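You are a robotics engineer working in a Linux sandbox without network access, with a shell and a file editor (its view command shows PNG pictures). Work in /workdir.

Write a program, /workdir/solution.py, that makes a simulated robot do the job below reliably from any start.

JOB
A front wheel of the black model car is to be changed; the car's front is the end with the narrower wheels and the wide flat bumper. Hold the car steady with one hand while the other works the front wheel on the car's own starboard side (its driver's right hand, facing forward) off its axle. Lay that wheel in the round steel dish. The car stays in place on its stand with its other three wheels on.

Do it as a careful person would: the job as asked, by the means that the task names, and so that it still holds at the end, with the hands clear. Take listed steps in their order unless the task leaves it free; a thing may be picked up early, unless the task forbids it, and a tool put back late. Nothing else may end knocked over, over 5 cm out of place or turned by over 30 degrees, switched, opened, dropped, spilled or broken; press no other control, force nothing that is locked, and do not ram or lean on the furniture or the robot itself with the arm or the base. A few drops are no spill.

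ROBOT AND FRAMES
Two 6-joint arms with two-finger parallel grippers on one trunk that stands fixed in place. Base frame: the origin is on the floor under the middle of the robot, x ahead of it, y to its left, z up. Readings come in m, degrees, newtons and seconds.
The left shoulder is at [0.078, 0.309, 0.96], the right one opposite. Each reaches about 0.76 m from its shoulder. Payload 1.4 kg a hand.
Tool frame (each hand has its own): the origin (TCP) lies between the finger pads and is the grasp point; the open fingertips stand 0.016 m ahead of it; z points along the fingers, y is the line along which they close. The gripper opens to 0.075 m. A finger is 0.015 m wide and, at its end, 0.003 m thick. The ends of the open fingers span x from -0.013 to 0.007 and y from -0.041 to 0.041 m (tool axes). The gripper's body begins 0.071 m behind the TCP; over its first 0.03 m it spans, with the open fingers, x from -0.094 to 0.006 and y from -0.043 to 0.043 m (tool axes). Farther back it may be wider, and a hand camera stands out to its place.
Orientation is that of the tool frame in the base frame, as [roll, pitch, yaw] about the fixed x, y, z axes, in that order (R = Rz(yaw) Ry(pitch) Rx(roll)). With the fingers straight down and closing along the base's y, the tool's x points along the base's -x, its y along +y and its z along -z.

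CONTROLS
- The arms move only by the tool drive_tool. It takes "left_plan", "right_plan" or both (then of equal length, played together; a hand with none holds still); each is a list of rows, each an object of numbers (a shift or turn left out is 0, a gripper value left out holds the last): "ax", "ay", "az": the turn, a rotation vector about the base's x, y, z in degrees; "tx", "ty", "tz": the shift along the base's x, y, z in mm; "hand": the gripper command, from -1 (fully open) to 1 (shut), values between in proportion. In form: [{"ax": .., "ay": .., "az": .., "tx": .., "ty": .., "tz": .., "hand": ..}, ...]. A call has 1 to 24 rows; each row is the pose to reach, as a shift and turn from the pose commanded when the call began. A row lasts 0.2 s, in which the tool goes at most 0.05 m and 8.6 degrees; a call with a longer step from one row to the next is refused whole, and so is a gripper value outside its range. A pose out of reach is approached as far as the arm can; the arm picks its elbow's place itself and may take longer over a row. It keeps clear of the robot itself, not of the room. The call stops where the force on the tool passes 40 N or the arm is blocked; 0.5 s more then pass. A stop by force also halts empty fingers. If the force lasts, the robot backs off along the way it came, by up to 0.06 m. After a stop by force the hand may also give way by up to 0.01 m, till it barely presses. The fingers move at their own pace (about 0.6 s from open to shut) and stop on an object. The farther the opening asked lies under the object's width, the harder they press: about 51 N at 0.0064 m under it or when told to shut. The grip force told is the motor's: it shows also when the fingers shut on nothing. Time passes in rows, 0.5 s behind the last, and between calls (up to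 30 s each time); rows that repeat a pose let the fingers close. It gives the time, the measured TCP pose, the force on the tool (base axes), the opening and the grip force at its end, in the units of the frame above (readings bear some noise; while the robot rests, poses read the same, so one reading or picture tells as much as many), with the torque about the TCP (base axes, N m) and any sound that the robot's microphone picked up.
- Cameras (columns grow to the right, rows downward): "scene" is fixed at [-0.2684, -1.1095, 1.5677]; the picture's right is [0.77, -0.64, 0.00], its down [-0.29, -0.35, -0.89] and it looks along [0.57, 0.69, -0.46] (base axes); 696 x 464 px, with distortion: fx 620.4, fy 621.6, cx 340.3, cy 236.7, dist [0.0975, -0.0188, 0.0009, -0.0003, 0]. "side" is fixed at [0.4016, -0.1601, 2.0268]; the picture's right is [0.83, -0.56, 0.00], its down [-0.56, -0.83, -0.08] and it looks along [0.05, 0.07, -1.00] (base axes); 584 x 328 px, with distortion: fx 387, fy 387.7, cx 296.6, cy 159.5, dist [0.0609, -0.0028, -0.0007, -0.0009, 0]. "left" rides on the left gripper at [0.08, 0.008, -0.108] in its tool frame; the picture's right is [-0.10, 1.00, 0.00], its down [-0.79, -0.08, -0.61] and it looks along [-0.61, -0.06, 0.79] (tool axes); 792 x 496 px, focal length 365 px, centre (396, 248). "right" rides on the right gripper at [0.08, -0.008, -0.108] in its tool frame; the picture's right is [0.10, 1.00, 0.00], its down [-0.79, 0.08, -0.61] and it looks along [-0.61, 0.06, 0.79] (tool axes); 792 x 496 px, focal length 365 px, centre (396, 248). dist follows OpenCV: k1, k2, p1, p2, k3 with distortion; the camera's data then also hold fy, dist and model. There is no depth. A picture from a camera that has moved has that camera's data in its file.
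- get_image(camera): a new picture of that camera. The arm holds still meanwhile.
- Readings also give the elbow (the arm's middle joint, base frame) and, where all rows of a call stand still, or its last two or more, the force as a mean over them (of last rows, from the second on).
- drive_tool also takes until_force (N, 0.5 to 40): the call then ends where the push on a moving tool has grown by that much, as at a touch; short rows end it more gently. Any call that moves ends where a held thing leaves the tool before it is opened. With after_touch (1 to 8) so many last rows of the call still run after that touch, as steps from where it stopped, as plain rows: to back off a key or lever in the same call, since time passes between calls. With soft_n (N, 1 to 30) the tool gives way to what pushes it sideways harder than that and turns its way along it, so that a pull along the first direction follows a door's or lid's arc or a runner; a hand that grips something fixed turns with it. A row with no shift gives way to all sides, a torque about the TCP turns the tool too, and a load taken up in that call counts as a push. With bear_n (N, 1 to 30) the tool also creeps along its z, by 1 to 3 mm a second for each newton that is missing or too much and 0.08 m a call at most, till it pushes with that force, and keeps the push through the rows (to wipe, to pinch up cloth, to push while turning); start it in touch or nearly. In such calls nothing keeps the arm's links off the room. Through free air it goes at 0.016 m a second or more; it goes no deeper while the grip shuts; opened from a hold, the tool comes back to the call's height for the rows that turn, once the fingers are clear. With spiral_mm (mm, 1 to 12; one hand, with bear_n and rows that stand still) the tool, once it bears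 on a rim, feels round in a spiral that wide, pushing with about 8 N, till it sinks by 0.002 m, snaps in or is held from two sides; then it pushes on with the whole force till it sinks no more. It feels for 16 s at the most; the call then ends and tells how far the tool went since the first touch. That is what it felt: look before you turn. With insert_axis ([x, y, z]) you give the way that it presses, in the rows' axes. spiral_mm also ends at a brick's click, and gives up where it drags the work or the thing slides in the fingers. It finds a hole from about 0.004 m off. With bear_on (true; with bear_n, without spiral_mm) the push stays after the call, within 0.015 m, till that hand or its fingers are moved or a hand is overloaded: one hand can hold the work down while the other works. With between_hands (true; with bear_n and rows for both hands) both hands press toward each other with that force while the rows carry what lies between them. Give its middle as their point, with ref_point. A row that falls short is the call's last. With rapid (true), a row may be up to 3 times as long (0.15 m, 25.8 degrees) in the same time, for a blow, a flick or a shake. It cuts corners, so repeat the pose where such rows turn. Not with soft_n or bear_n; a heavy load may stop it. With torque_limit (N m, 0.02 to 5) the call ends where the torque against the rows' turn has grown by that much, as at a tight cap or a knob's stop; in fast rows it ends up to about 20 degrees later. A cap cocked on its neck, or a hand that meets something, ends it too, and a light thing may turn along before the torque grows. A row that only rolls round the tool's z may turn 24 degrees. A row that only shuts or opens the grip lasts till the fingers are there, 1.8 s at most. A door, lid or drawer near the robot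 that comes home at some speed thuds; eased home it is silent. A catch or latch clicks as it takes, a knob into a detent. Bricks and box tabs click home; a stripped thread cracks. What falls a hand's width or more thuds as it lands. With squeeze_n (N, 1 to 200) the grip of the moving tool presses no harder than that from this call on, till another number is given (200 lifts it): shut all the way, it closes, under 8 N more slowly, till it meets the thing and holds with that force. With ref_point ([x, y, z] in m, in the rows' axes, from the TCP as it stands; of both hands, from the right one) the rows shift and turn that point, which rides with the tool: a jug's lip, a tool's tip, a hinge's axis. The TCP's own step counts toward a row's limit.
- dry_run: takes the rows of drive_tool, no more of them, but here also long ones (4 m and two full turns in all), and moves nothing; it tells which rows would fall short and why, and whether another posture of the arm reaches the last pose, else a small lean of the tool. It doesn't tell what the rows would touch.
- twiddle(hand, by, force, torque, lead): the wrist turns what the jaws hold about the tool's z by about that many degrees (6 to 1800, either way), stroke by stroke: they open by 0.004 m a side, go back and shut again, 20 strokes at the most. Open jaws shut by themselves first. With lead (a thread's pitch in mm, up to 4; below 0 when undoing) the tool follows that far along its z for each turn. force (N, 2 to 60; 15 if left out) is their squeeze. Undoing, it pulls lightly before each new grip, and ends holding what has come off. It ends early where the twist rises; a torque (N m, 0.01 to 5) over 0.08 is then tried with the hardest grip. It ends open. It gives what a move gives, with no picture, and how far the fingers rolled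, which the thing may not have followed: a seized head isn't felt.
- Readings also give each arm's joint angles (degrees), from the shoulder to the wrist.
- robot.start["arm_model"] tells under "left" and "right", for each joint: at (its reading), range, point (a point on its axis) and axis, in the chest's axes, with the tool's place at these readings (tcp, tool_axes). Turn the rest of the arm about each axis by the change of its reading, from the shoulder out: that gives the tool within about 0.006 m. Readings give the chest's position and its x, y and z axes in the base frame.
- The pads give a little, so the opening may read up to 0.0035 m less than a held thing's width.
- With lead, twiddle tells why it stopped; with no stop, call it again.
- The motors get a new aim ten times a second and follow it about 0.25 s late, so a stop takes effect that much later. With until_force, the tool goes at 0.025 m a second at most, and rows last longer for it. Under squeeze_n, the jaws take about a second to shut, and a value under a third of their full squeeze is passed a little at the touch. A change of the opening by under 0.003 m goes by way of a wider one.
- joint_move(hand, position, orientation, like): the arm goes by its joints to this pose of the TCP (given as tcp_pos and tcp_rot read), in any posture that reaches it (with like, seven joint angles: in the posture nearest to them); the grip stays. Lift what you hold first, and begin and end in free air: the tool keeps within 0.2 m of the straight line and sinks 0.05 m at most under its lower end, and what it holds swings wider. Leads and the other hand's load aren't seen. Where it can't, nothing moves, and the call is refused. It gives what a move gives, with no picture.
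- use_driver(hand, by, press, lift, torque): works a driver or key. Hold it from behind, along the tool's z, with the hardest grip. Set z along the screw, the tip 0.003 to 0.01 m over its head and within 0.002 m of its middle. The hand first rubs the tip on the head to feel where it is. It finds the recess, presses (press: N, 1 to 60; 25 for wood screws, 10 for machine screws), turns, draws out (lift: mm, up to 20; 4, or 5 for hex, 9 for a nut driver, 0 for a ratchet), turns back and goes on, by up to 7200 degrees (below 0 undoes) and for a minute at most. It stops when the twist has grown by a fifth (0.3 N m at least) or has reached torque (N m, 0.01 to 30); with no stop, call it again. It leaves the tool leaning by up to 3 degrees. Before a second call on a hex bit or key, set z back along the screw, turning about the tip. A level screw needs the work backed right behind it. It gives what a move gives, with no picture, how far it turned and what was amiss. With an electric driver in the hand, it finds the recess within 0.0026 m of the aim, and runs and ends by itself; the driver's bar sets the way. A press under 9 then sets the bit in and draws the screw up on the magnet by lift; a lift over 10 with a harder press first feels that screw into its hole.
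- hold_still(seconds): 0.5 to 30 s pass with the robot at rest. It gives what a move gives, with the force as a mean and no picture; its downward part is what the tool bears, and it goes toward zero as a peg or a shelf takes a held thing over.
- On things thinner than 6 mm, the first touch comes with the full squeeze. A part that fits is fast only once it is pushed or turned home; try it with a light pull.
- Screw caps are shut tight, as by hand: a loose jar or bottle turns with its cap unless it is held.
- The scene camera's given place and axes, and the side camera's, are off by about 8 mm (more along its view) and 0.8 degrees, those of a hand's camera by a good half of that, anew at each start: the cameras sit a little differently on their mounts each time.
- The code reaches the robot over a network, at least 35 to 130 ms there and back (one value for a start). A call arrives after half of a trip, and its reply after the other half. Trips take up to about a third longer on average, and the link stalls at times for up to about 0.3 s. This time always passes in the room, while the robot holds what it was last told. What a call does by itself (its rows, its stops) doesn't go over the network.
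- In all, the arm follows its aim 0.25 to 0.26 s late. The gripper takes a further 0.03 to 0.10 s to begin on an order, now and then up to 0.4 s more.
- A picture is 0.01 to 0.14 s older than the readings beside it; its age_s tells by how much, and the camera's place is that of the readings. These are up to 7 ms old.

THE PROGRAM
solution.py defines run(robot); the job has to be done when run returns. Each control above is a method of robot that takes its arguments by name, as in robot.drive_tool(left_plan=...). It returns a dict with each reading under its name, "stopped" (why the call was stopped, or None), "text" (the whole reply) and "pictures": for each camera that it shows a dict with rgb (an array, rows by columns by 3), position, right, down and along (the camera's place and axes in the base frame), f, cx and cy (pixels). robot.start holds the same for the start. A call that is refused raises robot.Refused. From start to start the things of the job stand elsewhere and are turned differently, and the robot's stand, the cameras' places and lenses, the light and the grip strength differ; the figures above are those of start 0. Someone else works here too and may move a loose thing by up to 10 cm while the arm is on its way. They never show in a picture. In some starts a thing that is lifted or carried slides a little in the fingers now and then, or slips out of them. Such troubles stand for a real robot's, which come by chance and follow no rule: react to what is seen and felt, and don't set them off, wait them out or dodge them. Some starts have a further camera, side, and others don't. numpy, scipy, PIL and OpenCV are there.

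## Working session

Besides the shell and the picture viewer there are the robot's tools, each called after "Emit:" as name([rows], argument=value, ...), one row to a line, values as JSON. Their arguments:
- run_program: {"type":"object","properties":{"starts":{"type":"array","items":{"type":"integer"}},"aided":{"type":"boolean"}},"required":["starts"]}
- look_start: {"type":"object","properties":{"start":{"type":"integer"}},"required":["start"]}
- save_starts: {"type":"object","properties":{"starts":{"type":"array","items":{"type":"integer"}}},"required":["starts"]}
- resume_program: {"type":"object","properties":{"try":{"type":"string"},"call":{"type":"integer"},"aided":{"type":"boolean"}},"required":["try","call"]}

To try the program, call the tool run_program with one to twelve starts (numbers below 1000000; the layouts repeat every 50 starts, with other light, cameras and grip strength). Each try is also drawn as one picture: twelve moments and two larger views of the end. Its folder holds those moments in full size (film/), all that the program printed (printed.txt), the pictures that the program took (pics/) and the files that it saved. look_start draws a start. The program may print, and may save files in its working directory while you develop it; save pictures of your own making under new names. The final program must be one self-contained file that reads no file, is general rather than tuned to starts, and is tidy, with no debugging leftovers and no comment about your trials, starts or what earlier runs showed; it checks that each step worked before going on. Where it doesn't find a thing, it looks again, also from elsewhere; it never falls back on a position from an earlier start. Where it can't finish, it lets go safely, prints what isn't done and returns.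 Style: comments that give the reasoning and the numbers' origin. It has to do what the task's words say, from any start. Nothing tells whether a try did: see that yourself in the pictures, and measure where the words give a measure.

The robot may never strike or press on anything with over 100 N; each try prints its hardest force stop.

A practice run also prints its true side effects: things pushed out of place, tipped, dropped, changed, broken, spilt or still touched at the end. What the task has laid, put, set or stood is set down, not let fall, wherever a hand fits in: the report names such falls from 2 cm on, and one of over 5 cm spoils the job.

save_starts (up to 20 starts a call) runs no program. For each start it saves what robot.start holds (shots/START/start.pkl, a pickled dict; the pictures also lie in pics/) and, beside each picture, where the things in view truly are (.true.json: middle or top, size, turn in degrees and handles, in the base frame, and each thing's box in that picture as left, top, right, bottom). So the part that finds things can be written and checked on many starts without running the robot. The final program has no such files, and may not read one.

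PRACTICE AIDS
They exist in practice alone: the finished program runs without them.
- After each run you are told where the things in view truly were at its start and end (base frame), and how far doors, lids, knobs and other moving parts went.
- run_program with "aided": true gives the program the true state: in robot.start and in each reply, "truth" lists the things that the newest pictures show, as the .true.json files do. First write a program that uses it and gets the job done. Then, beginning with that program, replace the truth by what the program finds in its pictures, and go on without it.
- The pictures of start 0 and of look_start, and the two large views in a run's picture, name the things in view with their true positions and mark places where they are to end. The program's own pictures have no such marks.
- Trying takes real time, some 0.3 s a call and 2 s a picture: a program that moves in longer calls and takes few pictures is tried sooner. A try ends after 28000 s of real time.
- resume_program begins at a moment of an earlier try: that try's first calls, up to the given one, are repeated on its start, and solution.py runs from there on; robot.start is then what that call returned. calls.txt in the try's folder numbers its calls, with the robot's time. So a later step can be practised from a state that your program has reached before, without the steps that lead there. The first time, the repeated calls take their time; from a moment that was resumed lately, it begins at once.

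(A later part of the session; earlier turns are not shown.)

View /workdir/pics/m1.png

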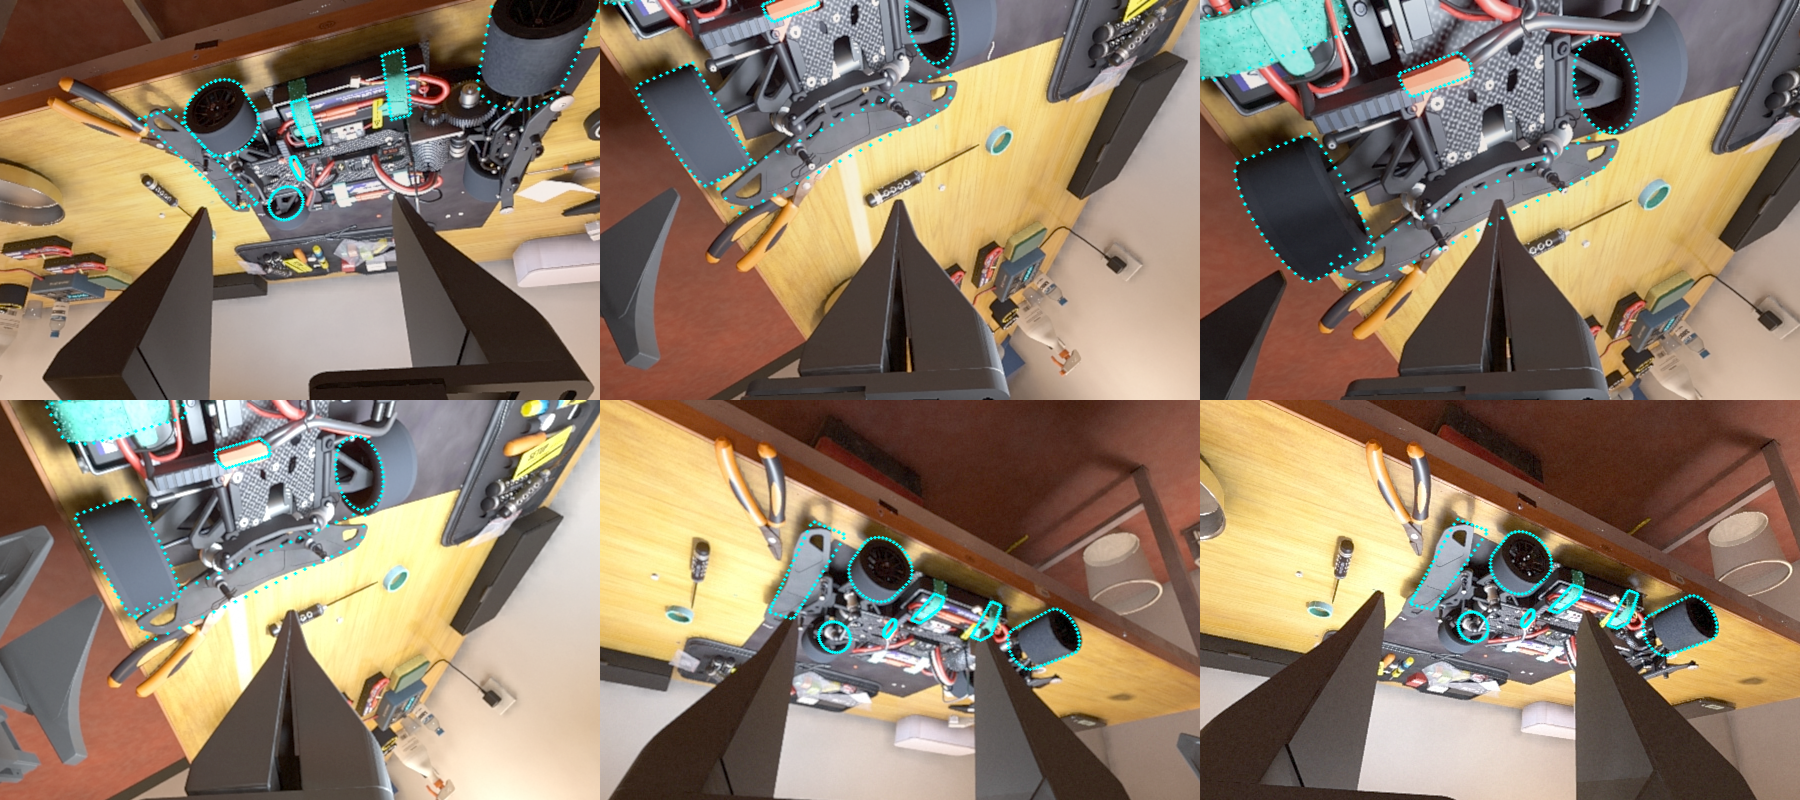

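```bash
cd /workdir; wc -l dev/*.py; cat dev/main.py | head -420
```

```text
   43 dev/base.py
   56 dev/clear.py
    8 dev/common.py
    6 dev/crop.py
   41 dev/harness.py
   33 dev/ik0.py
   66 dev/job1.py
   26 dev/job_dry.py
   40 dev/kin.py
  661 dev/main.py
   11 dev/mont.py
  124 dev/r1.py
   34 dev/see.py
   33 dev/sfm.py
   14 dev/show.py
   25 dev/stiff.py
   15 dev/t_car.py
   20 dev/t_dish.py
   13 dev/t_err.py
   14 dev/t_fk.py
   15 dev/t_old.py
   29 dev/t_plan.py
   44 dev/t_tune.py
   18 dev/t_wheel.py
   61 dev/vis0.py
  106 dev/vis1.py
 1556 total
"""Take the starboard front wheel off the model car and lay it in the steel dish.

The left hand presses the car onto its stand while the right hand grips the tyre
across its diameter, pulls it off along the axle and lays it flat in the dish.

The arms' readings are off by up to a few centimetres, differently in each posture,
and the open jaws clear the tyre by only 3 mm a side. So each hand finds its target
with its own camera, and again at every step as it closes in: camera and fingers
share the error, which then cancels.

Units are metres, degrees and newtons.
"""
import itertools
from collections import namedtuple

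import cv2
import numpy as np
from scipy import ndimage
from scipy.optimize import least_squares
from scipy.spatial.transform import Rotation


class Setback(Exception):
    """A step did not work; the text says how."""


# ------------------------------------------------------------------ geometry

X, Y, UP = np.eye(3)
ORIGIN = np.zeros(3)


class Pose(namedtuple('Pose', 'pos rot score', defaults=[0.0])):
    """Where a thing is; score tells how well its outline was seen there (0 to 1)."""

    def at(self, points):
        """The thing's own points in the outer frame."""
        return self.pos + np.asarray(points) @ self.rot.T

    def carry(self, inner):
        """A pose that is given in this frame, in the outer frame."""
        return Pose(self.at(inner.pos), self.rot @ inner.rot)

    def relate(self, outer):
        """A pose that is given in the outer frame, in this frame."""
        return Pose((outer.pos - self.pos) @ self.rot, self.rot.T @ outer.rot)


def turn(vector):
    return Rotation.from_rotvec(vector, degrees=True).as_matrix()


def rotvec(rot):
    return Rotation.from_matrix(rot).as_rotvec(degrees=True)


def heading(vector):
    return np.degrees(np.arctan2(vector[1], vector[0]))


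def pointing(pitch, yaw=0.0, roll=0.0):
    """A tool raised from straight down by pitch, toward yaw, and rolled about its fingers."""
    return turn(UP * yaw) @ turn(Y * (180 - pitch)) @ turn(UP * roll)


def box(xs, ys, zs):
    return np.array(list(itertools.product(xs, ys, zs)), float)


def rings(radius, *xs):
    """Circles round the x axis; two of them span a cylinder."""
    angles = np.linspace(0, 2 * np.pi, 48, endpoint=False)
    return np.array([(x, radius * np.cos(a), radius * np.sin(a)) for x in xs for a in angles])


# -------------------------------------------------------------------- models
# A model is a list of convex parts: (corner points, tint, probes along the outline).
# A tint weighs log red, green and blue such that the part exceeds its surroundings
# by 1 or more. Only differences across an outline count, so exposure and colour cast
# drop out. The sizes are the things' own, measured in pictures from several sides.

BLACK = np.float32([-2, 0, 0])  # bench, floor and wall are all rich in red
GREEN = np.float32([-2, 2, 0])
ORANGE = np.float32([2, 0, -2])
STEEL = np.float32([0, -3, 3])  # grey on a yellow bench

# A front wheel, x along the axle and inboard. Light shows between the spokes.
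WHEEL_RADIUS, WHEEL_HALF = 0.0345, 0.0175
TYRE = rings(WHEEL_RADIUS, -WHEEL_HALF, WHEEL_HALF)
WHEEL = [(TYRE, BLACK, 90), (rings(0.023, -0.016), -BLACK, 60)]
LYING = turn(Y * 90)

# The car, from the middle of its starboard front wheel: x to port, y aft, z up.
# The wide rear wheel and the narrow front wheels tell which end is which.
STRAPS = np.array([[0.0265, 0.0855, 0.016], [0.0265, 0.179, 0.016]])
STRAP = np.vstack([box((-0.0285, 0.0285), (-0.0105, 0.0105), (0,)),
                   box((-0.0285,), (-0.0105, 0.0105), (-0.028,))])
SLEEVE = np.vstack([box((0.066,), (0.052, 0.060), (0.025, 0.031)),
                    box((0.091,), (0.055, 0.063), (0.030, 0.036))])
CHASSIS = [(TYRE + X * 0.203, BLACK, 25), (STRAP + STRAPS[0], GREEN, 30), (SLEEVE, ORANGE, 30)]
NOSE = CHASSIS + [(TYRE, BLACK, 50)]
CAR = NOSE + [(STRAP + STRAPS[1], GREEN, 30),
              (rings(0.036, -0.03, 0.03) + [0.002, 0.291, 0.005], BLACK, 50)]
DECK = np.array([0.096, 0.025, 0.016])  # bare plate, well clear of the switch and the leads

# The dish, from the middle of its rim.
DISH_RADIUS, DISH_DEPTH, DISH_HEIGHT = 0.073, 0.0285, 0.042
DISH = [(rings(DISH_RADIUS, 0)[:, ::-1], STEEL, 80)]

# The hand, in the tool frame; the finger is given from its pad outward.
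TIP = UP * 0.016
FINGER = np.array([(0.004, -0.001, 0.018), (0.004, 0.003, 0.018),
                   (0.004, 0.025, -0.06), (-0.09, -0.001, -0.06)])
PALM = box((-0.09, 0.004), (-0.06, 0.06), (-0.061, -0.09))


# -------------------------------------------------------------------- vision

def sample(image, pixels):
    return cv2.remap(image, pixels.astype(np.float32), None, cv2.INTER_LINEAR,
                     borderMode=cv2.BORDER_REPLICATE)


class View:
    """A hand camera's picture, in which models are found by their outlines."""

    def __init__(self, picture, mount):
        axes = np.array([picture['right'], picture['down'], picture['along']], float).T
        self.axes = Rotation.from_matrix(axes).as_matrix()
        self.pos = np.array(picture['position']) + self.axes @ mount
        self.focal, self.centre = picture['f'], np.array([picture['cx'], picture['cy']])
        # The blur and the added 8 keep the grain in black parts from counting as contrast.
        self.log = np.log(cv2.GaussianBlur(np.float32(picture['rgb']), (0, 0), 0.8) + 8)
        self.clear = np.zeros(self.log.shape[:2], np.float32)
        self.clear[2:-2, 2:-2] = 1

    def project(self, points):
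        local = (points - self.pos) @ self.axes
        return local[..., :2] / np.maximum(local[..., 2:], 0.01) * self.focal + self.centre

    def ray(self, pixel):
        return self.axes @ np.r_[(pixel - self.centre) / self.focal, 1]

    def hide(self, points):
        """Ignore what lies behind this solid."""
        cv2.fillConvexPoly(self.clear, cv2.convexHull(np.int32(self.project(points))), 0)

    def outline(self, corners, pose, count):
        """Evenly spaced points on a part's outline, and their outward normals in the picture."""
        pixels = self.project(pose.at(corners))
        hull = cv2.convexHull(np.float32(pixels), returnPoints=False)[:, 0]
        after = np.roll(hull, -1)
        sides = pixels[after] - pixels[hull]
        lengths = np.linalg.norm(sides, axis=1) + 1e-9
        ends = np.cumsum(lengths)
        marks = (np.arange(count) + 0.5) * ends[-1] / count
        i = np.searchsorted(ends, marks)
        rest = ((ends[i] - marks) / lengths[i])[:, None]
        points = corners[hull[i]] * rest + corners[after[i]] * (1 - rest)
        return points, sides[i, ::-1] * [1, -1] / lengths[i, None]

    def match(self, model, pose, moves, gap):
        """For each move (shift, turn) of the pose: the mean contrast between gap pixels
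        inside and outside the model's outlines, and the share of them that is in view."""
        pivot = np.mean([corners.mean(0) for corners, _, _ in model], axis=0)
        turns = (turn(moves[:, 3:]) @ pose.rot).transpose(0, 2, 1)
        contrast, seen = [], []
        for corners, tint, count in model:
            points, normals = self.outline(corners, pose, count)
            pixels = self.project(pose.at(pivot) + moves[:, None, :3] + (points - pivot) @ turns)
            image = cv2.GaussianBlur(self.log @ tint, (0, 0), gap / 2.5)
            step = sample(image, pixels - gap * normals) - sample(image, pixels + gap * normals)
            seen.append(sample(self.clear, pixels))
            contrast.append(np.tanh(step) * seen[-1])
        return np.hstack(contrast).mean(1), np.hstack(seen).mean(1)

    def refine(self, model, pose, shift, angle):
        """Fit a model that is within about shift and angle of the pose. Each round draws
        poses round the best of the last, and looks at a narrower band along the outline."""
        random = np.random.default_rng(0)
        pivot = np.mean([corners.mean(0) for corners, _, _ in model], axis=0)
        spread = np.r_[np.broadcast_to(shift, 3), np.broadcast_to(angle, 3)]
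        widest = 0.6 * np.max(shift) * self.focal / np.linalg.norm(pose.at(pivot) - self.pos)
        scatter, drift = np.eye(6), np.zeros(6)
        for gap in np.geomspace(max(widest, 2), 1.5, 12):
            draws = random.multivariate_normal(np.zeros(6), scatter, 500)
            contrast, _ = self.match(model, pose, draws * spread, gap)
            # A slight pull toward the guess settles what the picture leaves open.
            best = draws[np.argsort(0.01 * ((draws + drift) ** 2).sum(1) - contrast)[:40]]
            scatter = 0.25 * scatter + 0.75 * best.T @ best / len(best)
            drift += best.mean(0)
            move = best.mean(0) * spread
            rot = turn(move[3:]) @ pose.rot
            pose = Pose(pose.at(pivot) + move[:3] - rot @ pivot, rot)
        contrast, seen = self.match(model, pose, np.zeros((1, 6)), 2.5)
        # Up to half of the outline may be hidden without lowering the score.
        return pose._replace(score=contrast[0] / max(seen[0], 0.5))

    def search(self, model, pose, span, angle):
        """Find a model anywhere within span of the pose: refine the likeliest few places."""
        count = 20000
        span = np.broadcast_to(span, 3)
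        moves = np.zeros((count, 6))
        moves[:, :3] = np.random.default_rng(0).uniform(-span, span, (count, 3))
        pitch = max(0.005, np.cbrt(np.prod(2 * span) / count))
        gap = 0.6 * pitch * self.focal / np.linalg.norm(pose.pos - self.pos)
        contrast, _ = self.match(model, pose, moves, gap)
        fits = []
        for _ in range(3):
            shift = moves[contrast.argmax(), :3]
            fits.append(self.refine(model, Pose(pose.pos + shift, pose.rot), pitch, angle))
            contrast[np.linalg.norm(moves[:, :3] - shift, axis=1) < 3 * pitch] = -1
        return likeliest(fits)


def likeliest(fits):
    return max(fits, key=lambda fit: fit.score, default=Pose(ORIGIN, np.eye(3)))


def spot_car(view):
    """Take each pair of green patches for the battery straps, and fit the whole car to it."""
    green = ndimage.binary_opening(view.log @ GREEN > 0.8, iterations=2)
    labels, _ = ndimage.label(ndimage.binary_closing(green, iterations=3))
    largest = np.argsort(-np.bincount(labels.ravel())[1:])[:4] + 1
    rays = [view.ray(np.argwhere(labels == label).mean(0)[::-1]) for label in largest]
    rays = [ray / -ray[2] for ray in rays if ray[2] < 0]
    fits = []
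    for front, rear in itertools.permutations(rays, 2):
        # Both straps lie at one height, so their known spacing gives the distance.
        drop = np.linalg.norm(STRAPS[1] - STRAPS[0]) / np.linalg.norm(rear - front)
        if 0.12 < drop < 0.5:
            rot = turn(UP * (heading(rear - front) - 90))
            guess = Pose(view.pos + front * drop - rot @ STRAPS[0], rot)
            fits.append(view.refine(CAR, view.refine(CAR, guess, 0.015, (3, 3, 6)), 0.006, 3))
    return likeliest(fits)


# ---------------------------------------------------------------------- arms

# N m per radian, from how far each joint gives under a push. The wrist is the soft part.
STIFFNESS = np.array([80.0, 80.0, 80.0, 10.0, 10.0, 10.0])


def ramp(change, step):
    """Split a move (shift, turn) into rows; 6 degrees a row keeps under the limit of 8.6."""
    rows = max(1, np.linalg.norm(change[:3]) / step, np.linalg.norm(change[3:]) / 6)
    return np.linspace(0, 1, int(np.ceil(rows)) + 1)[1:, None] * change


def difference(start, end):
    return np.r_[end.pos - start.pos, rotvec(end.rot @ start.rot.T)]


class Arm:
    """One arm with its gripper and camera. Both arms share the newest readings."""

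    def __init__(self, robot, side, readings):
        self.robot, self.side, self.readings = robot, side, readings
        model = robot.start['arm_model'][side]
        chest = Pose(np.array(robot.start['chest position']), np.eye(3))
        self.live = [i for i, axis in enumerate(model['axis']) if np.any(axis)]
        axes = np.array(model['axis'], float)[self.live]
        self.axes = axes / np.linalg.norm(axes, axis=1)[:, None]
        self.pivots = chest.at(model['point'])[self.live]
        self.zero = np.array(model['at'])[self.live]
        tool_axes = Rotation.from_matrix(np.transpose(model['tool_axes'])).as_matrix()
        self.zero_tool = chest.carry(Pose(model['tcp'], tool_axes))
        # The command runs ahead of the soft joints, so plans leave room before the
        # joints' stops, and more before the straight elbow, where the arm gets stuck.
        self.low, self.high = np.array(model['range'], float)[self.live].T + [[6], [-6]]
        self.low[2] = 33
        self.mount = ORIGIN  # the camera's offset from its given place, in its own axes
        self.held = None     # the wheel's pose in the tool frame while it is gripped
        self.lean = np.zeros(6)  # how far the command lies beyond what the hand presses on
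        self.way_out = []    # tool poses that lead back into free air, the nearest last
        self.heard = ''

    @property
    def tool(self):
        rot = Rotation.from_euler('xyz', self.readings[self.side + '_tcp_rot'], degrees=True)
        return Pose(np.array(self.readings[self.side + '_tcp_pos']), rot.as_matrix())

    @property
    def joints(self):
        return np.array(self.readings[self.side + '_joint angles'])[self.live]

    @property
    def width(self):
        return self.readings[self.side + '_width']

    @property
    def force(self):
        return np.array(self.readings[self.side + '_contact_force'])

    def bearing(self, point):
        return heading(point - self.pivots[0])

    def tool_at(self, joints):
        link = Pose(ORIGIN, np.eye(3))
        for pivot, rot in zip(self.pivots, turn(self.axes * (joints - self.zero)[:, None])):
            link = link.carry(Pose(pivot - rot @ pivot, rot))
        return link.carry(self.zero_tool)

    def posture(self, target, rot, point, start, weights=1.0):
        """Joints that put a point of the tool on the target, as near to rot as reach allows."""
        def miss(joints):
            tool = self.tool_at(joints)
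            return np.r_[(tool.at(point) - target) * 5000, rotvec(tool.rot @ rot.T) * weights]
        start = np.clip(start, self.low + 1, self.high - 1)
        return least_squares(miss, start, bounds=(self.low, self.high)).x

    def reachable(self, target, rot, point=ORIGIN, weights=1.0):
        return self.tool_at(self.posture(target, rot, point, self.joints, weights)).rot

    def drive(self, changes, **hand):
        """Play rows of (shift, turn), each counted from the present command."""
        rows = [dict(zip(('tx', 'ty', 'tz', 'ax', 'ay', 'az'),
                         np.r_[change[:3] * 1000, change[3:]].tolist()), **hand)
                for change in changes]
        try:
            reply = self.robot.drive_tool(**{self.side + '_plan': rows})
        except self.robot.Refused as why:
            raise Setback(f'a move of the {self.side} arm was refused: {why}') from why
        self.readings.update(reply)
        self.heard = str(reply.get('heard', ''))
        if reply['stopped']:
            raise Setback(f'the {self.side} arm was stopped: {reply["stopped"]}')

    def travel(self, target, rot, point=ORIGIN, step=0.03):
        """Take a point of the tool straight to the target, through reachable poses only."""
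        tool, joints = self.tool, self.joints
        here = Pose(tool.at(point), tool.rot)
        path = ramp(difference(here, Pose(target, self.reachable(target, rot, point))), step)
        rows = []
        for change in path[:24]:
            joints = self.posture(here.pos + change[:3], turn(change[3:]) @ here.rot, point, joints)
            rows.append(difference(tool, self.tool_at(joints)))
        self.drive(rows)
        if len(path) > 24:
            self.travel(target, rot, point, step)

    def nudge(self, shift):
        self.drive(ramp(np.r_[shift, ORIGIN], 0.01))

    def settle(self, target, rot, tolerance):
        """Travel slowly, then work off what friction has left, short of overshooting."""
        self.travel(target, rot, step=0.012)
        for _ in range(4):
            if np.linalg.norm(target - self.tool.pos) < tolerance:
                break
            self.nudge(0.7 * (target - self.tool.pos))

    def grip(self, command):
        self.drive(np.zeros((3, 6)), hand=command)

    def press(self, force):
        """Have the fingertips, which rest on something, push with this force: command
        each joint ahead by what it gives under the load. At more than 7 degrees the
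        arm would count as blocked, so the force is cut down to stay below that."""
        joints = self.joints
        levers = np.array([self.tool_at(joints + d).at(TIP) - self.tool_at(joints - d).at(TIP)
                           for d in np.eye(6) / 2]) / np.radians(1)
        give = np.degrees(levers @ force / STIFFNESS)
        give /= max(1, np.abs(give).max() / 6.7)
        before, self.lean = self.lean, difference(self.tool_at(joints), self.tool_at(joints + give))
        self.drive(ramp(self.lean - before, 0.012))

    def back_out(self):
        if self.lean.any():
            self.press(ORIGIN)
        while self.way_out:
            pose = self.way_out.pop()
            self.travel(pose.pos, pose.rot, step=0.02)

    def look(self):
        """A new picture, without what the hand and the wheel in it cover."""
        view = View(self.robot.get_image(camera=self.side)['pictures'][self.side], self.mount)
        finger = FINGER + Y * self.width / 2
        for solid in (finger, finger * [1, -1, 1], PALM):
            view.hide(self.tool.at(solid))
        return view

    def stand_by(self, y, yaw, pitch=26):
        """Go to a place high before the bench; at this pitch the camera overlooks it."""
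        self.travel(np.array([0.33, y, 1.11]), pointing(pitch, yaw))


# ------------------------------------------------------------- looking round

# Scores from which a fit is believed; true fits score about half as much again.
CAR_SEEN, WHEEL_SEEN, DISH_SEEN = 0.28, 0.38, 0.58

# Places (y, yaw) to look from, in turn. Each arm keeps to its own side.
CAR_LOOKOUTS = {'left': [(0.16, -12), (0.26, -35), (0.26, 10)],
                'right': [(-0.15, 25), (-0.08, 40), (-0.26, 0)]}
DISH_LOOKOUTS = [(-0.40, -5), (-0.30, -30), (-0.46, -25), (-0.20, 5)]


def calibrate(arm):
    """Find where the camera sits on its mount, from the open fingertips against the wall."""
    for pitch in (62, 72, 54):
        arm.stand_by(CAR_LOOKOUTS[arm.side][0][0], 0, pitch)
        view = arm.look()
        grey = np.exp(view.log).mean(2)
        across, misses = [], []
        for tip in arm.tool.at(box((0.003,), (-0.0385, 0.0385), (0.016,))):
            corner = np.int32(view.project(tip)) - 50
            patch = grey[corner[1]:corner[1] + 110, corner[0]:corner[0] + 100]
            labels, _ = ndimage.label(patch < 0.5 * np.percentile(patch, 75))
            # The finger comes up from below, and is the darkest thing there.
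            rows, columns = np.nonzero(labels == labels[60:].flat[patch[60:].argmin()])
            ray = view.ray(corner + [columns[rows <= rows.min() + 3].mean(), rows.min()])
            across.append(np.eye(3) - np.outer(ray, ray) / (ray @ ray))
            misses.append(across[-1] @ (tip - view.pos))
        across, misses = np.vstack(across), np.concatenate(misses)
        offset = np.linalg.lstsq(across, misses, rcond=None)[0]
        # One shift of the camera puts both rays through their tips only if both are right.
        if np.linalg.norm(across @ offset - misses) < 0.002 and np.linalg.norm(offset) < 0.035:
            arm.mount = offset @ view.axes
            return
```

```bash
cd /workdir; sed -n '421,900p' dev/main.py
```

```text
    raise Setback(f'the {arm.side} camera cannot make out its fingertips')


def find_car(arm):
    for y, yaw in CAR_LOOKOUTS[arm.side]:
        arm.stand_by(y, yaw)
        car = spot_car(arm.look())
        if car.score > CAR_SEEN:
            return car
    raise Setback('the car is not to be seen')


def find_dish(arm, height):
    """Search the bench within reach for a rim at about this height."""
    for y, yaw in DISH_LOOKOUTS:
        arm.stand_by(y, yaw)
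        ahead = np.r_[arm.tool.pos[:2], height] + turn(UP * yaw) @ X * 0.27
        dish = arm.look().search(DISH, Pose(ahead, np.eye(3)), (0.22, 0.28, 0.045), (2, 2, 0))
        if dish.score > DISH_SEEN:
            return dish
    raise Setback('the dish is not to be seen')


def believed(fit, least, name):
    if fit.score < least:
        raise Setback(f'{name} is not where it was seen before')
    return fit


# ------------------------------------------------------- taking the wheel off

def face_wheel(arm, wheel):
    """Bring the open hand before the wheel. Returns the wheel and the hand's orientation."""
    axle = wheel.rot @ X
    # Nearly along the axle, and twisted about it so that the hand's body leans away
    # from the other hand.
    rot = turn(axle * 20) @ pointing(76, heading(axle))
    # The gap of 6 cm to the fingertips covers the error of a look from afar.
    before = wheel.pos - axle * 0.092
    for place in (before + UP * 0.13, before):
        arm.travel(place, rot)
        arm.way_out.append(Pose(place, rot))
    found = believed(arm.look().search(WHEEL, wheel, 0.05, 2), WHEEL_SEEN, 'the wheel')
    arm.way_out[-1] = Pose(found.pos - axle * 0.07, rot)
    arm.settle(found.pos - axle * 0.06, rot, 0.003)
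    found = arm.look().refine(WHEEL, wheel._replace(pos=found.pos), 0.005, 2)
    return wheel._replace(pos=believed(found, WHEEL_SEEN, 'the wheel').pos), rot


def hold_car(arm, car):
    """Press the shut fingertips on the front deck. Returns the car as this hand sees it."""
    level = turn(UP * heading(car.rot @ X))
    # As steep as reach allows; the roll keeps the camera off the battery and the other hand.
    rot = pointing(24, arm.bearing(car.at(DECK)), 53)
    rot = arm.reachable(car.at(DECK) + UP * 0.02, rot, TIP)
    arm.grip(1)
    for back, above, span in ((0.09, 0.04, 0.03), (0.025, 0.025, 0.015)):
        arm.travel(car.at(DECK) - rot @ UP * back + UP * above, rot, TIP)
        arm.way_out.append(Pose(arm.tool.pos + UP * 0.02, rot))
        car = believed(arm.look().search(NOSE, car, span, 3), CAR_SEEN, 'the car')
    spot = car.at(DECK)
    arm.travel(spot + UP * 0.015, rot, TIP, 0.01)
    arm.travel(spot - UP * 0.003, rot, TIP, 0.005)
    # First a light push, which shows whether the deck bears the tips. The firm one slants
    # against the coming pull, by less than the tips' friction of about 0.65 can hold.
    for force in (-UP * 4, level @ [7.5, -2.2, -15]):
        arm.press(force)
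        miss = (arm.tool.at(TIP) - spot) @ level
        if np.any(np.abs(miss) > (0.03, 0.022, 0.012)):
            raise Setback('the left hand does not rest on the deck')
    return arm.look().refine(CHASSIS, car, 0.005, 2)


def grip_wheel(arm, wheel, rot, approach):
    """Slide the jaws over the tyre along approach, by sight, and shut them."""
    # At 40 mm from the wheel's middle the fingertips are just short of the tyre. At 11 mm
    # they overlap it by 22 mm: a firm hold, but too little to wedge between open jaws.
    for back in (0.04, 0.025, 0.011):
        for _ in range(3):
            arm.settle(wheel.pos - approach * back, rot, 0.0015)
            found = believed(arm.look().refine(WHEEL, wheel, 0.004, 2), WHEEL_SEEN, 'the wheel')
            wheel = wheel._replace(pos=found.pos)
            miss = np.abs((wheel.pos - approach * back - arm.tool.pos) @ rot)
            if np.all(miss < (0.005, 0.0018, 0.004)):
                break
        if np.any(miss > (0.009, 0.004, 0.008)):
            raise Setback('the jaws cannot be lined up with the wheel')
    arm.grip(1)
    if not grips_tyre(arm):
        raise Setback('the jaws did not close on the tyre')
    return arm.tool.relate(wheel)


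def grips_tyre(arm):
    return abs(arm.width - 2 * WHEEL_RADIUS) < 0.0045


def pull_wheel(right, left, car, axle):
    """Pull in small steps till the wheel pops out of its seat, then draw it off the axle."""
    start = right.tool.pos
    for _ in range(7):
        right.nudge(-axle * 0.005)
        pulled = (start - right.tool.pos) @ axle
        if 'pop' in right.heard or pulled > 0.015:
            break
    if 'pop' not in right.heard:
        # Without the sound, the wheel is off only if the car stayed behind.
        now = left.look().search(CHASSIS, car, 0.02, 2)
        if now.score < CAR_SEEN or pulled - (car.pos - now.pos) @ axle < 0.01:
            right.settle(start, right.tool.rot, 0.003)
            raise Setback('the wheel did not come off its axle')
    return start


def take_wheel_off(left, right):
    """Leaves the wheel in the right hand, just off the axle."""
    car, car_from_right = find_car(left), find_car(right)
    # The car stands level; the mean of two cameras' headings halves their errors.
    level = turn(UP * heading((car.rot + car_from_right.rot) @ X))
    axle = level @ X
    if axle @ X < 0.7:
        raise Setback("the car's starboard side is turned away from the robot")
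    wheel, rot = face_wheel(right, Pose(car_from_right.pos, level))
    car = hold_car(left, car)
    held = grip_wheel(right, wheel, rot, axle)
    start = pull_wheel(right, left, car, axle)
    right.held = held
    # The axle reaches through the wheel's whole width; then up over the bumper and the tools.
    clear = start - axle * 0.047 + UP * 0.003
    right.way_out = [Pose(clear + UP * 0.05, right.tool.rot)]
    right.travel(clear, right.tool.rot, step=0.01)


# ------------------------------------------------------ laying it in the dish

def look_past_wheel(arm):
    """A picture with the held wheel hidden. Follows the wheel if it has slid in the jaws."""
    if not grips_tyre(arm):
        raise Setback('the wheel slipped out of the jaws')
    view = arm.look()
    wheel = view.refine(WHEEL, arm.tool.carry(arm.held), 0.004, 6)
    if wheel.score > 0.5:
        arm.held = arm.tool.relate(wheel)
    view.hide(arm.tool.carry(arm.held).at(TYRE * 1.05))
    return view


def underside(rot):
    """From the middle of a wheel that is turned so, down to its lowest point."""
    upright = abs(rot[2, 0])
    return WHEEL_HALF * upright + WHEEL_RADIUS * np.sqrt(max(0, 1 - upright ** 2))


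def bring_over(arm, spot, clearance, step=0.03):
    """Hold the wheel as flat as reach allows, with its lowest point so far over the spot."""
    axis = arm.held.rot @ X
    flat = Rotation.align_vectors([UP], [axis])[0].as_matrix()
    # The hand's slant to the axle adds to the reach when its body leans toward the robot.
    roll = -100 if axis[0] < 0 else 0
    wish = pointing(0, arm.bearing(spot), roll) @ flat
    rot = arm.reachable(spot + UP * (clearance + 0.025), wish, arm.held.pos, (1, 1, 0.15))
    lying = rot @ arm.held.rot
    # A slanting wheel tips forward from its low edge when it is let go; allow for that.
    tipping = lying @ X * [1, 1, 0] * WHEEL_HALF
    arm.travel(spot - tipping + UP * (clearance + underside(lying)), rot, arm.held.pos, step)


def follow_dish(arm, dish):
    """Carry the wheel over the dish, which someone may have moved. Returns the dish."""
    lookouts = [ORIGIN, Y * 0.1, -Y * 0.08, -X * 0.08]
    bring_over(arm, dish.pos, 0.035)
    for _ in range(8):
        guess = Pose(dish.pos, np.eye(3))
        found = look_past_wheel(arm).search(DISH, guess, (0.14, 0.14, 0.035), (2, 2, 0))
        if found.score > DISH_SEEN:
            dish = found
            if np.linalg.norm((arm.tool.at(arm.held.pos) - dish.pos)[:2]) < 0.02:
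                return dish
            bring_over(arm, dish.pos, 0.025)
        elif lookouts:
            bring_over(arm, dish.pos + lookouts.pop(0), 0.1)
    raise Setback('the dish is not where it was seen before')


def set_down(arm, floor):
    """Lower the wheel till it rests at about this height, let go and draw the hand off."""
    start = arm.tool.pos[2]
    for step in range(1, 16):
        arm.nudge(-UP * 0.006)
        wheel = arm.tool.carry(arm.held)
        height = wheel.pos[2] - underside(wheel.rot) - floor
        # Friction alone lets the hand trail by up to 15 mm; beyond that it is borne.
        if height < -0.004 or step * 0.006 - (start - arm.tool.pos[2]) > 0.017:
            break
    away = arm.tool.pos - wheel.rot @ X * 0.045 + UP * 0.01
    arm.way_out = [Pose(away + UP * 0.05 - X * 0.03, arm.tool.rot)]
    arm.held = None
    arm.grip(-1)
    arm.travel(away, arm.tool.rot, step=0.01)


def lay_in_dish(arm, dish):
    dish = follow_dish(arm, dish)
    bring_over(arm, dish.pos - UP * DISH_DEPTH, 0.015, 0.01)
    found = look_past_wheel(arm).refine(DISH, dish, 0.008, (2, 2, 0))
    arm.way_out = [Pose(arm.tool.pos + UP * 0.05, arm.tool.rot)]
    dish = believed(found, DISH_SEEN, 'the dish')
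    bring_over(arm, dish.pos - UP * DISH_DEPTH, 0.006, 0.006)
    set_down(arm, dish.pos[2] - DISH_DEPTH)
    return dish


def wheel_in_dish(view, dish):
    middle = dish.pos + UP * (WHEEL_HALF - DISH_DEPTH)
    return view.search(WHEEL, Pose(middle, LYING), (0.03, 0.03, 0.012), (6, 6, 0))


# ------------------------------------------------------------------- the job

def run(robot):
    readings = dict(robot.start)
    left, right = Arm(robot, 'left', readings), Arm(robot, 'right', readings)
    try:
        calibrate(left)
        calibrate(right)
        dish = find_dish(right, find_car(right).pos[2])
        take_wheel_off(left, right)
        left.back_out()
        right.back_out()
        dish = lay_in_dish(right, dish)
        wheel_in_dish(right.look(), dish)
    except Setback as why:
        print('Not done:', why)
        right.look()
        right.grip(-1)
    left.back_out()
    left.grip(-1)
    right.back_out()
    find_car(left)
    dish = find_dish(right, dish.pos[2])
    wheel_in_dish(right.look(), dish)
```

```bash
cd /workdir; cat dev/harness.py dev/see.py dev/t_err.py dev/t_fk.py dev/common.py; ls runs | tail -20
```

```text
# ---- development harness
import pickle, sys, traceback
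_run = run
LOG, NOTES = [], []
_NAMES = {id(v): k for k, v in dict(WHEEL=WHEEL, CAR=CAR, NOSE=NOSE, CHASSIS=CHASSIS, DISH=DISH).items()}
def _caller():
    f = sys._getframe(2); names = []
    while f and f.f_code.co_name != 'run': names.append(f.f_code.co_name); f = f.f_back
    return '/'.join(n for n in names[::-1] if n not in ('drive', 'look', '_wrapped', '<listcomp>', '<lambda>', 'persist'))
class _Robot:
    def __init__(s, r): s.r, s.start, s.Refused, s.last, s.T = r, r.start, r.Refused, r.start, {}
    def drive_tool(s, **kw):
        r = s.last = s.r.drive_tool(**kw); side = list(kw)[0].split('_')[0]; who = _caller()
        short = [r[k] for k in r if 'reach' in k]; row = kw[side + '_plan'][-1]
        NOTES.append('%.1f %s %s d%s -> %s F%s w%.4f q%s %s' % (r['t'], side[0], who, [round(row[k]) for k in ('tx', 'ty', 'tz')], r[side + '_tcp_pos'], r[side + '_contact_force'], r[side + '_width'], [round(x) for x in r[side + '_joint angles']], r.get('heard', '')))
        if short or r['stopped'] or r.get('heard', 'pop') != 'pop': print('!!', r['t'], side, who, str(short)[:130], r['stopped'], r.get('heard')); NOTES.append('!! %s %s' % (short, r['stopped']))
        return r
    def get_image(s, camera):
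        r = s.r.get_image(camera=camera); pic = dict(r['pictures'][camera])
        pic['png'] = cv2.imencode('.jpg', np.asarray(pic.pop('rgb')), [cv2.IMWRITE_JPEG_QUALITY, 97, cv2.IMWRITE_JPEG_SAMPLING_FACTOR, cv2.IMWRITE_JPEG_SAMPLING_FACTOR_444])[1]
        LOG.append(dict(tag=_caller(), cam=camera, pic=pic, fits=[], state={k: v for k, v in s.last.items() if k not in ('pictures', 'text', 'truth', 'arm_model')}, truth=r.get('truth')))
        return r
_depth = [0]
def _spy(name):
    inner = getattr(View, name)
    def _wrapped(self, model, pose, *a):
        _depth[0] += 1; out = inner(self, model, pose, *a); _depth[0] -= 1
        if not _depth[0]:
            LOG[-1]['mount'] = (self.pos - LOG[-1]['pic']['position']) @ self.axes
            LOG[-1]['fits'].append((_NAMES.get(id(model)), tuple(pose), tuple(out), name, a))
            NOTES.append('    #%d %s %s %s %.2f d%s r%s' % (len(LOG) - 1, LOG[-1]['tag'], _NAMES.get(id(model)), out.pos.round(4), out.score, ((out.pos - pose.pos) * 1000).round(), rotvec(out.rot).round(1)))
        return out
    setattr(View, name, _wrapped)
_spy('refine'); _spy('search')
def run(robot):
    np.set_printoptions(precision=4, suppress=True)
    try: _run(_Robot(robot))
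    finally:
        pickle.dump(LOG, open('log.pkl', 'wb')); open('notes.txt', 'w').write('\n'.join(NOTES) + '\n')
import sys,pickle,glob; sys.path.insert(0,'/workdir/dev')
import main as M
from main import *
from show import sheet
def load(pat):
    for d in sorted(glob.glob('/workdir/runs/'+pat)):
        try: yield d.split('/')[-1],pickle.load(open(d+'/log.pkl','rb'))
        except FileNotFoundError: pass
def tool(e):
    s,c=e['state'],e['cam']; return Pose(np.array(s[c+'_tcp_pos']),Rotation.from_euler('xyz',s[c+'_tcp_rot'],degrees=True).as_matrix())
def view(e):
    v=View(dict(e['pic'],rgb=cv2.imdecode(e['pic']['png'],1)),e.get('mount',ORIGIN)); v.rgb=cv2.imdecode(e['pic']['png'],1)
    if e['cam'] in ('left','right'):
        f=FINGER+Y*e['state'][e['cam']+'_width']/2
        for s in (f,f*[1,-1,1],PALM): v.hide(tool(e).at(s))
    return v
def truth(e,name):
    return [t for t in e['truth'] or [] if t['name']==name]
def draw(v,fits):
    im=(255*(v.rgb/255.)**0.7).astype(np.uint8)
    for name,pose,col in fits:
        for c,_,n in getattr(M,name):
            for u in v.project(pose.at(v.outline(c,pose,max(n,40))[0])):
                if np.abs(u).max()<2000: cv2.circle(im,tuple((u*16).astype(int).tolist()),18,col,-1,cv2.LINE_AA,4)
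    return im
if __name__=='__main__':
    ims=[]
    for a in sys.argv[3:]:
        pat,which=a.split(':')
        for n,L in load(pat):
            for i,e in enumerate(L):
                if str(i) in which.split(',') or any(w in e['tag'] for w in which.split(',') if not w.isdigit()):
                    ims.append(('%s #%d %s'%(n,i,' '.join('%.2f'%f[2][2] for f in e['fits'][-3:])),draw(view(e),[(f[0],Pose(*f[2]),(0,255,255)) for f in e['fits'] if f[0]])[:400,100:700]))
    sheet(ims,'/workdir/pics/m1.png',int(sys.argv[1]),float(sys.argv[2]))
from see import *
np.set_printoptions(precision=0,suppress=True,linewidth=200)
for n,L in load(sys.argv[1]):
    print(n)
    for i,e in enumerate(L):
        out=[]
        for f in e['fits'][-2:]:
            nm={'WHEEL':'front wheel','DISH':'steel parts dish'}.get(f[0])
            T=truth(e,nm)
            if T:
                c=min((np.array(t['centre']) for t in T),key=lambda c:np.linalg.norm(c-f[2][0]))+(UP*0.021 if f[0]=='DISH' else 0)
                out+=[f[0],(f[2][0]-c)*1000,'z%.3f'%c[2],'%.2f'%f[2][2]]
        if out: print(' ',i,e['tag'][-22:],np.array(e['state'][e['cam']+'_joint angles']),*out)
from see import *
import common, show
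np.set_printoptions(precision=1,suppress=True,linewidth=200)
class F: pass
def arm(s,side):
    f=F(); f.start=common.load(s%50)[0]; return Arm(f,side,dict(f.start))
if __name__=='__main__':
  for n,L in list(load('018_start15'))+list(show.logs('012_start13'))+list(show.logs('016_start7'))+list(show.logs('016_start15')):
    A=arm(int(n.split('start')[1]),'right'); print(n)
    for e in L:
        if e['cam']=='right' and 0.06<e['state']['right_width']<0.072:
            A.readings.update(e['state']); d=difference(A.tool,A.tool_at(A.joints))
            T=e['truth']['front wheel'] if isinstance(e['truth'],dict) else truth(e,'front wheel')[0]
            print(' ',e['tag'][-12:],A.joints,d[:3]*1000,d[3:],'tcp-wheel',(A.tool.pos-T['centre'])*1000,T['tilt'],'toolz',A.tool.rot[:,2]*57,e['pic']['age_s'],A.force)
import pickle, json, glob, numpy as np
def load(s):
    st=pickle.load(open(f'/workdir/shots/{s}/start.pkl','rb'))
    T={}
    for f in sorted(glob.glob(f'/workdir/shots/{s}/pics/*.true.json')):
        for t in json.load(open(f))['things']:
            T.setdefault(t['name'],t)
    return st,T
012_start13
012_start2
012_start41
013_start25
013_start41
014_start41
015_start25
016_start0
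016_start1
016_start15
016_start17
016_start41
016_start47
016_start6
016_start7
017_start41
018_start15
018_start41
018_start47
018_start7
```

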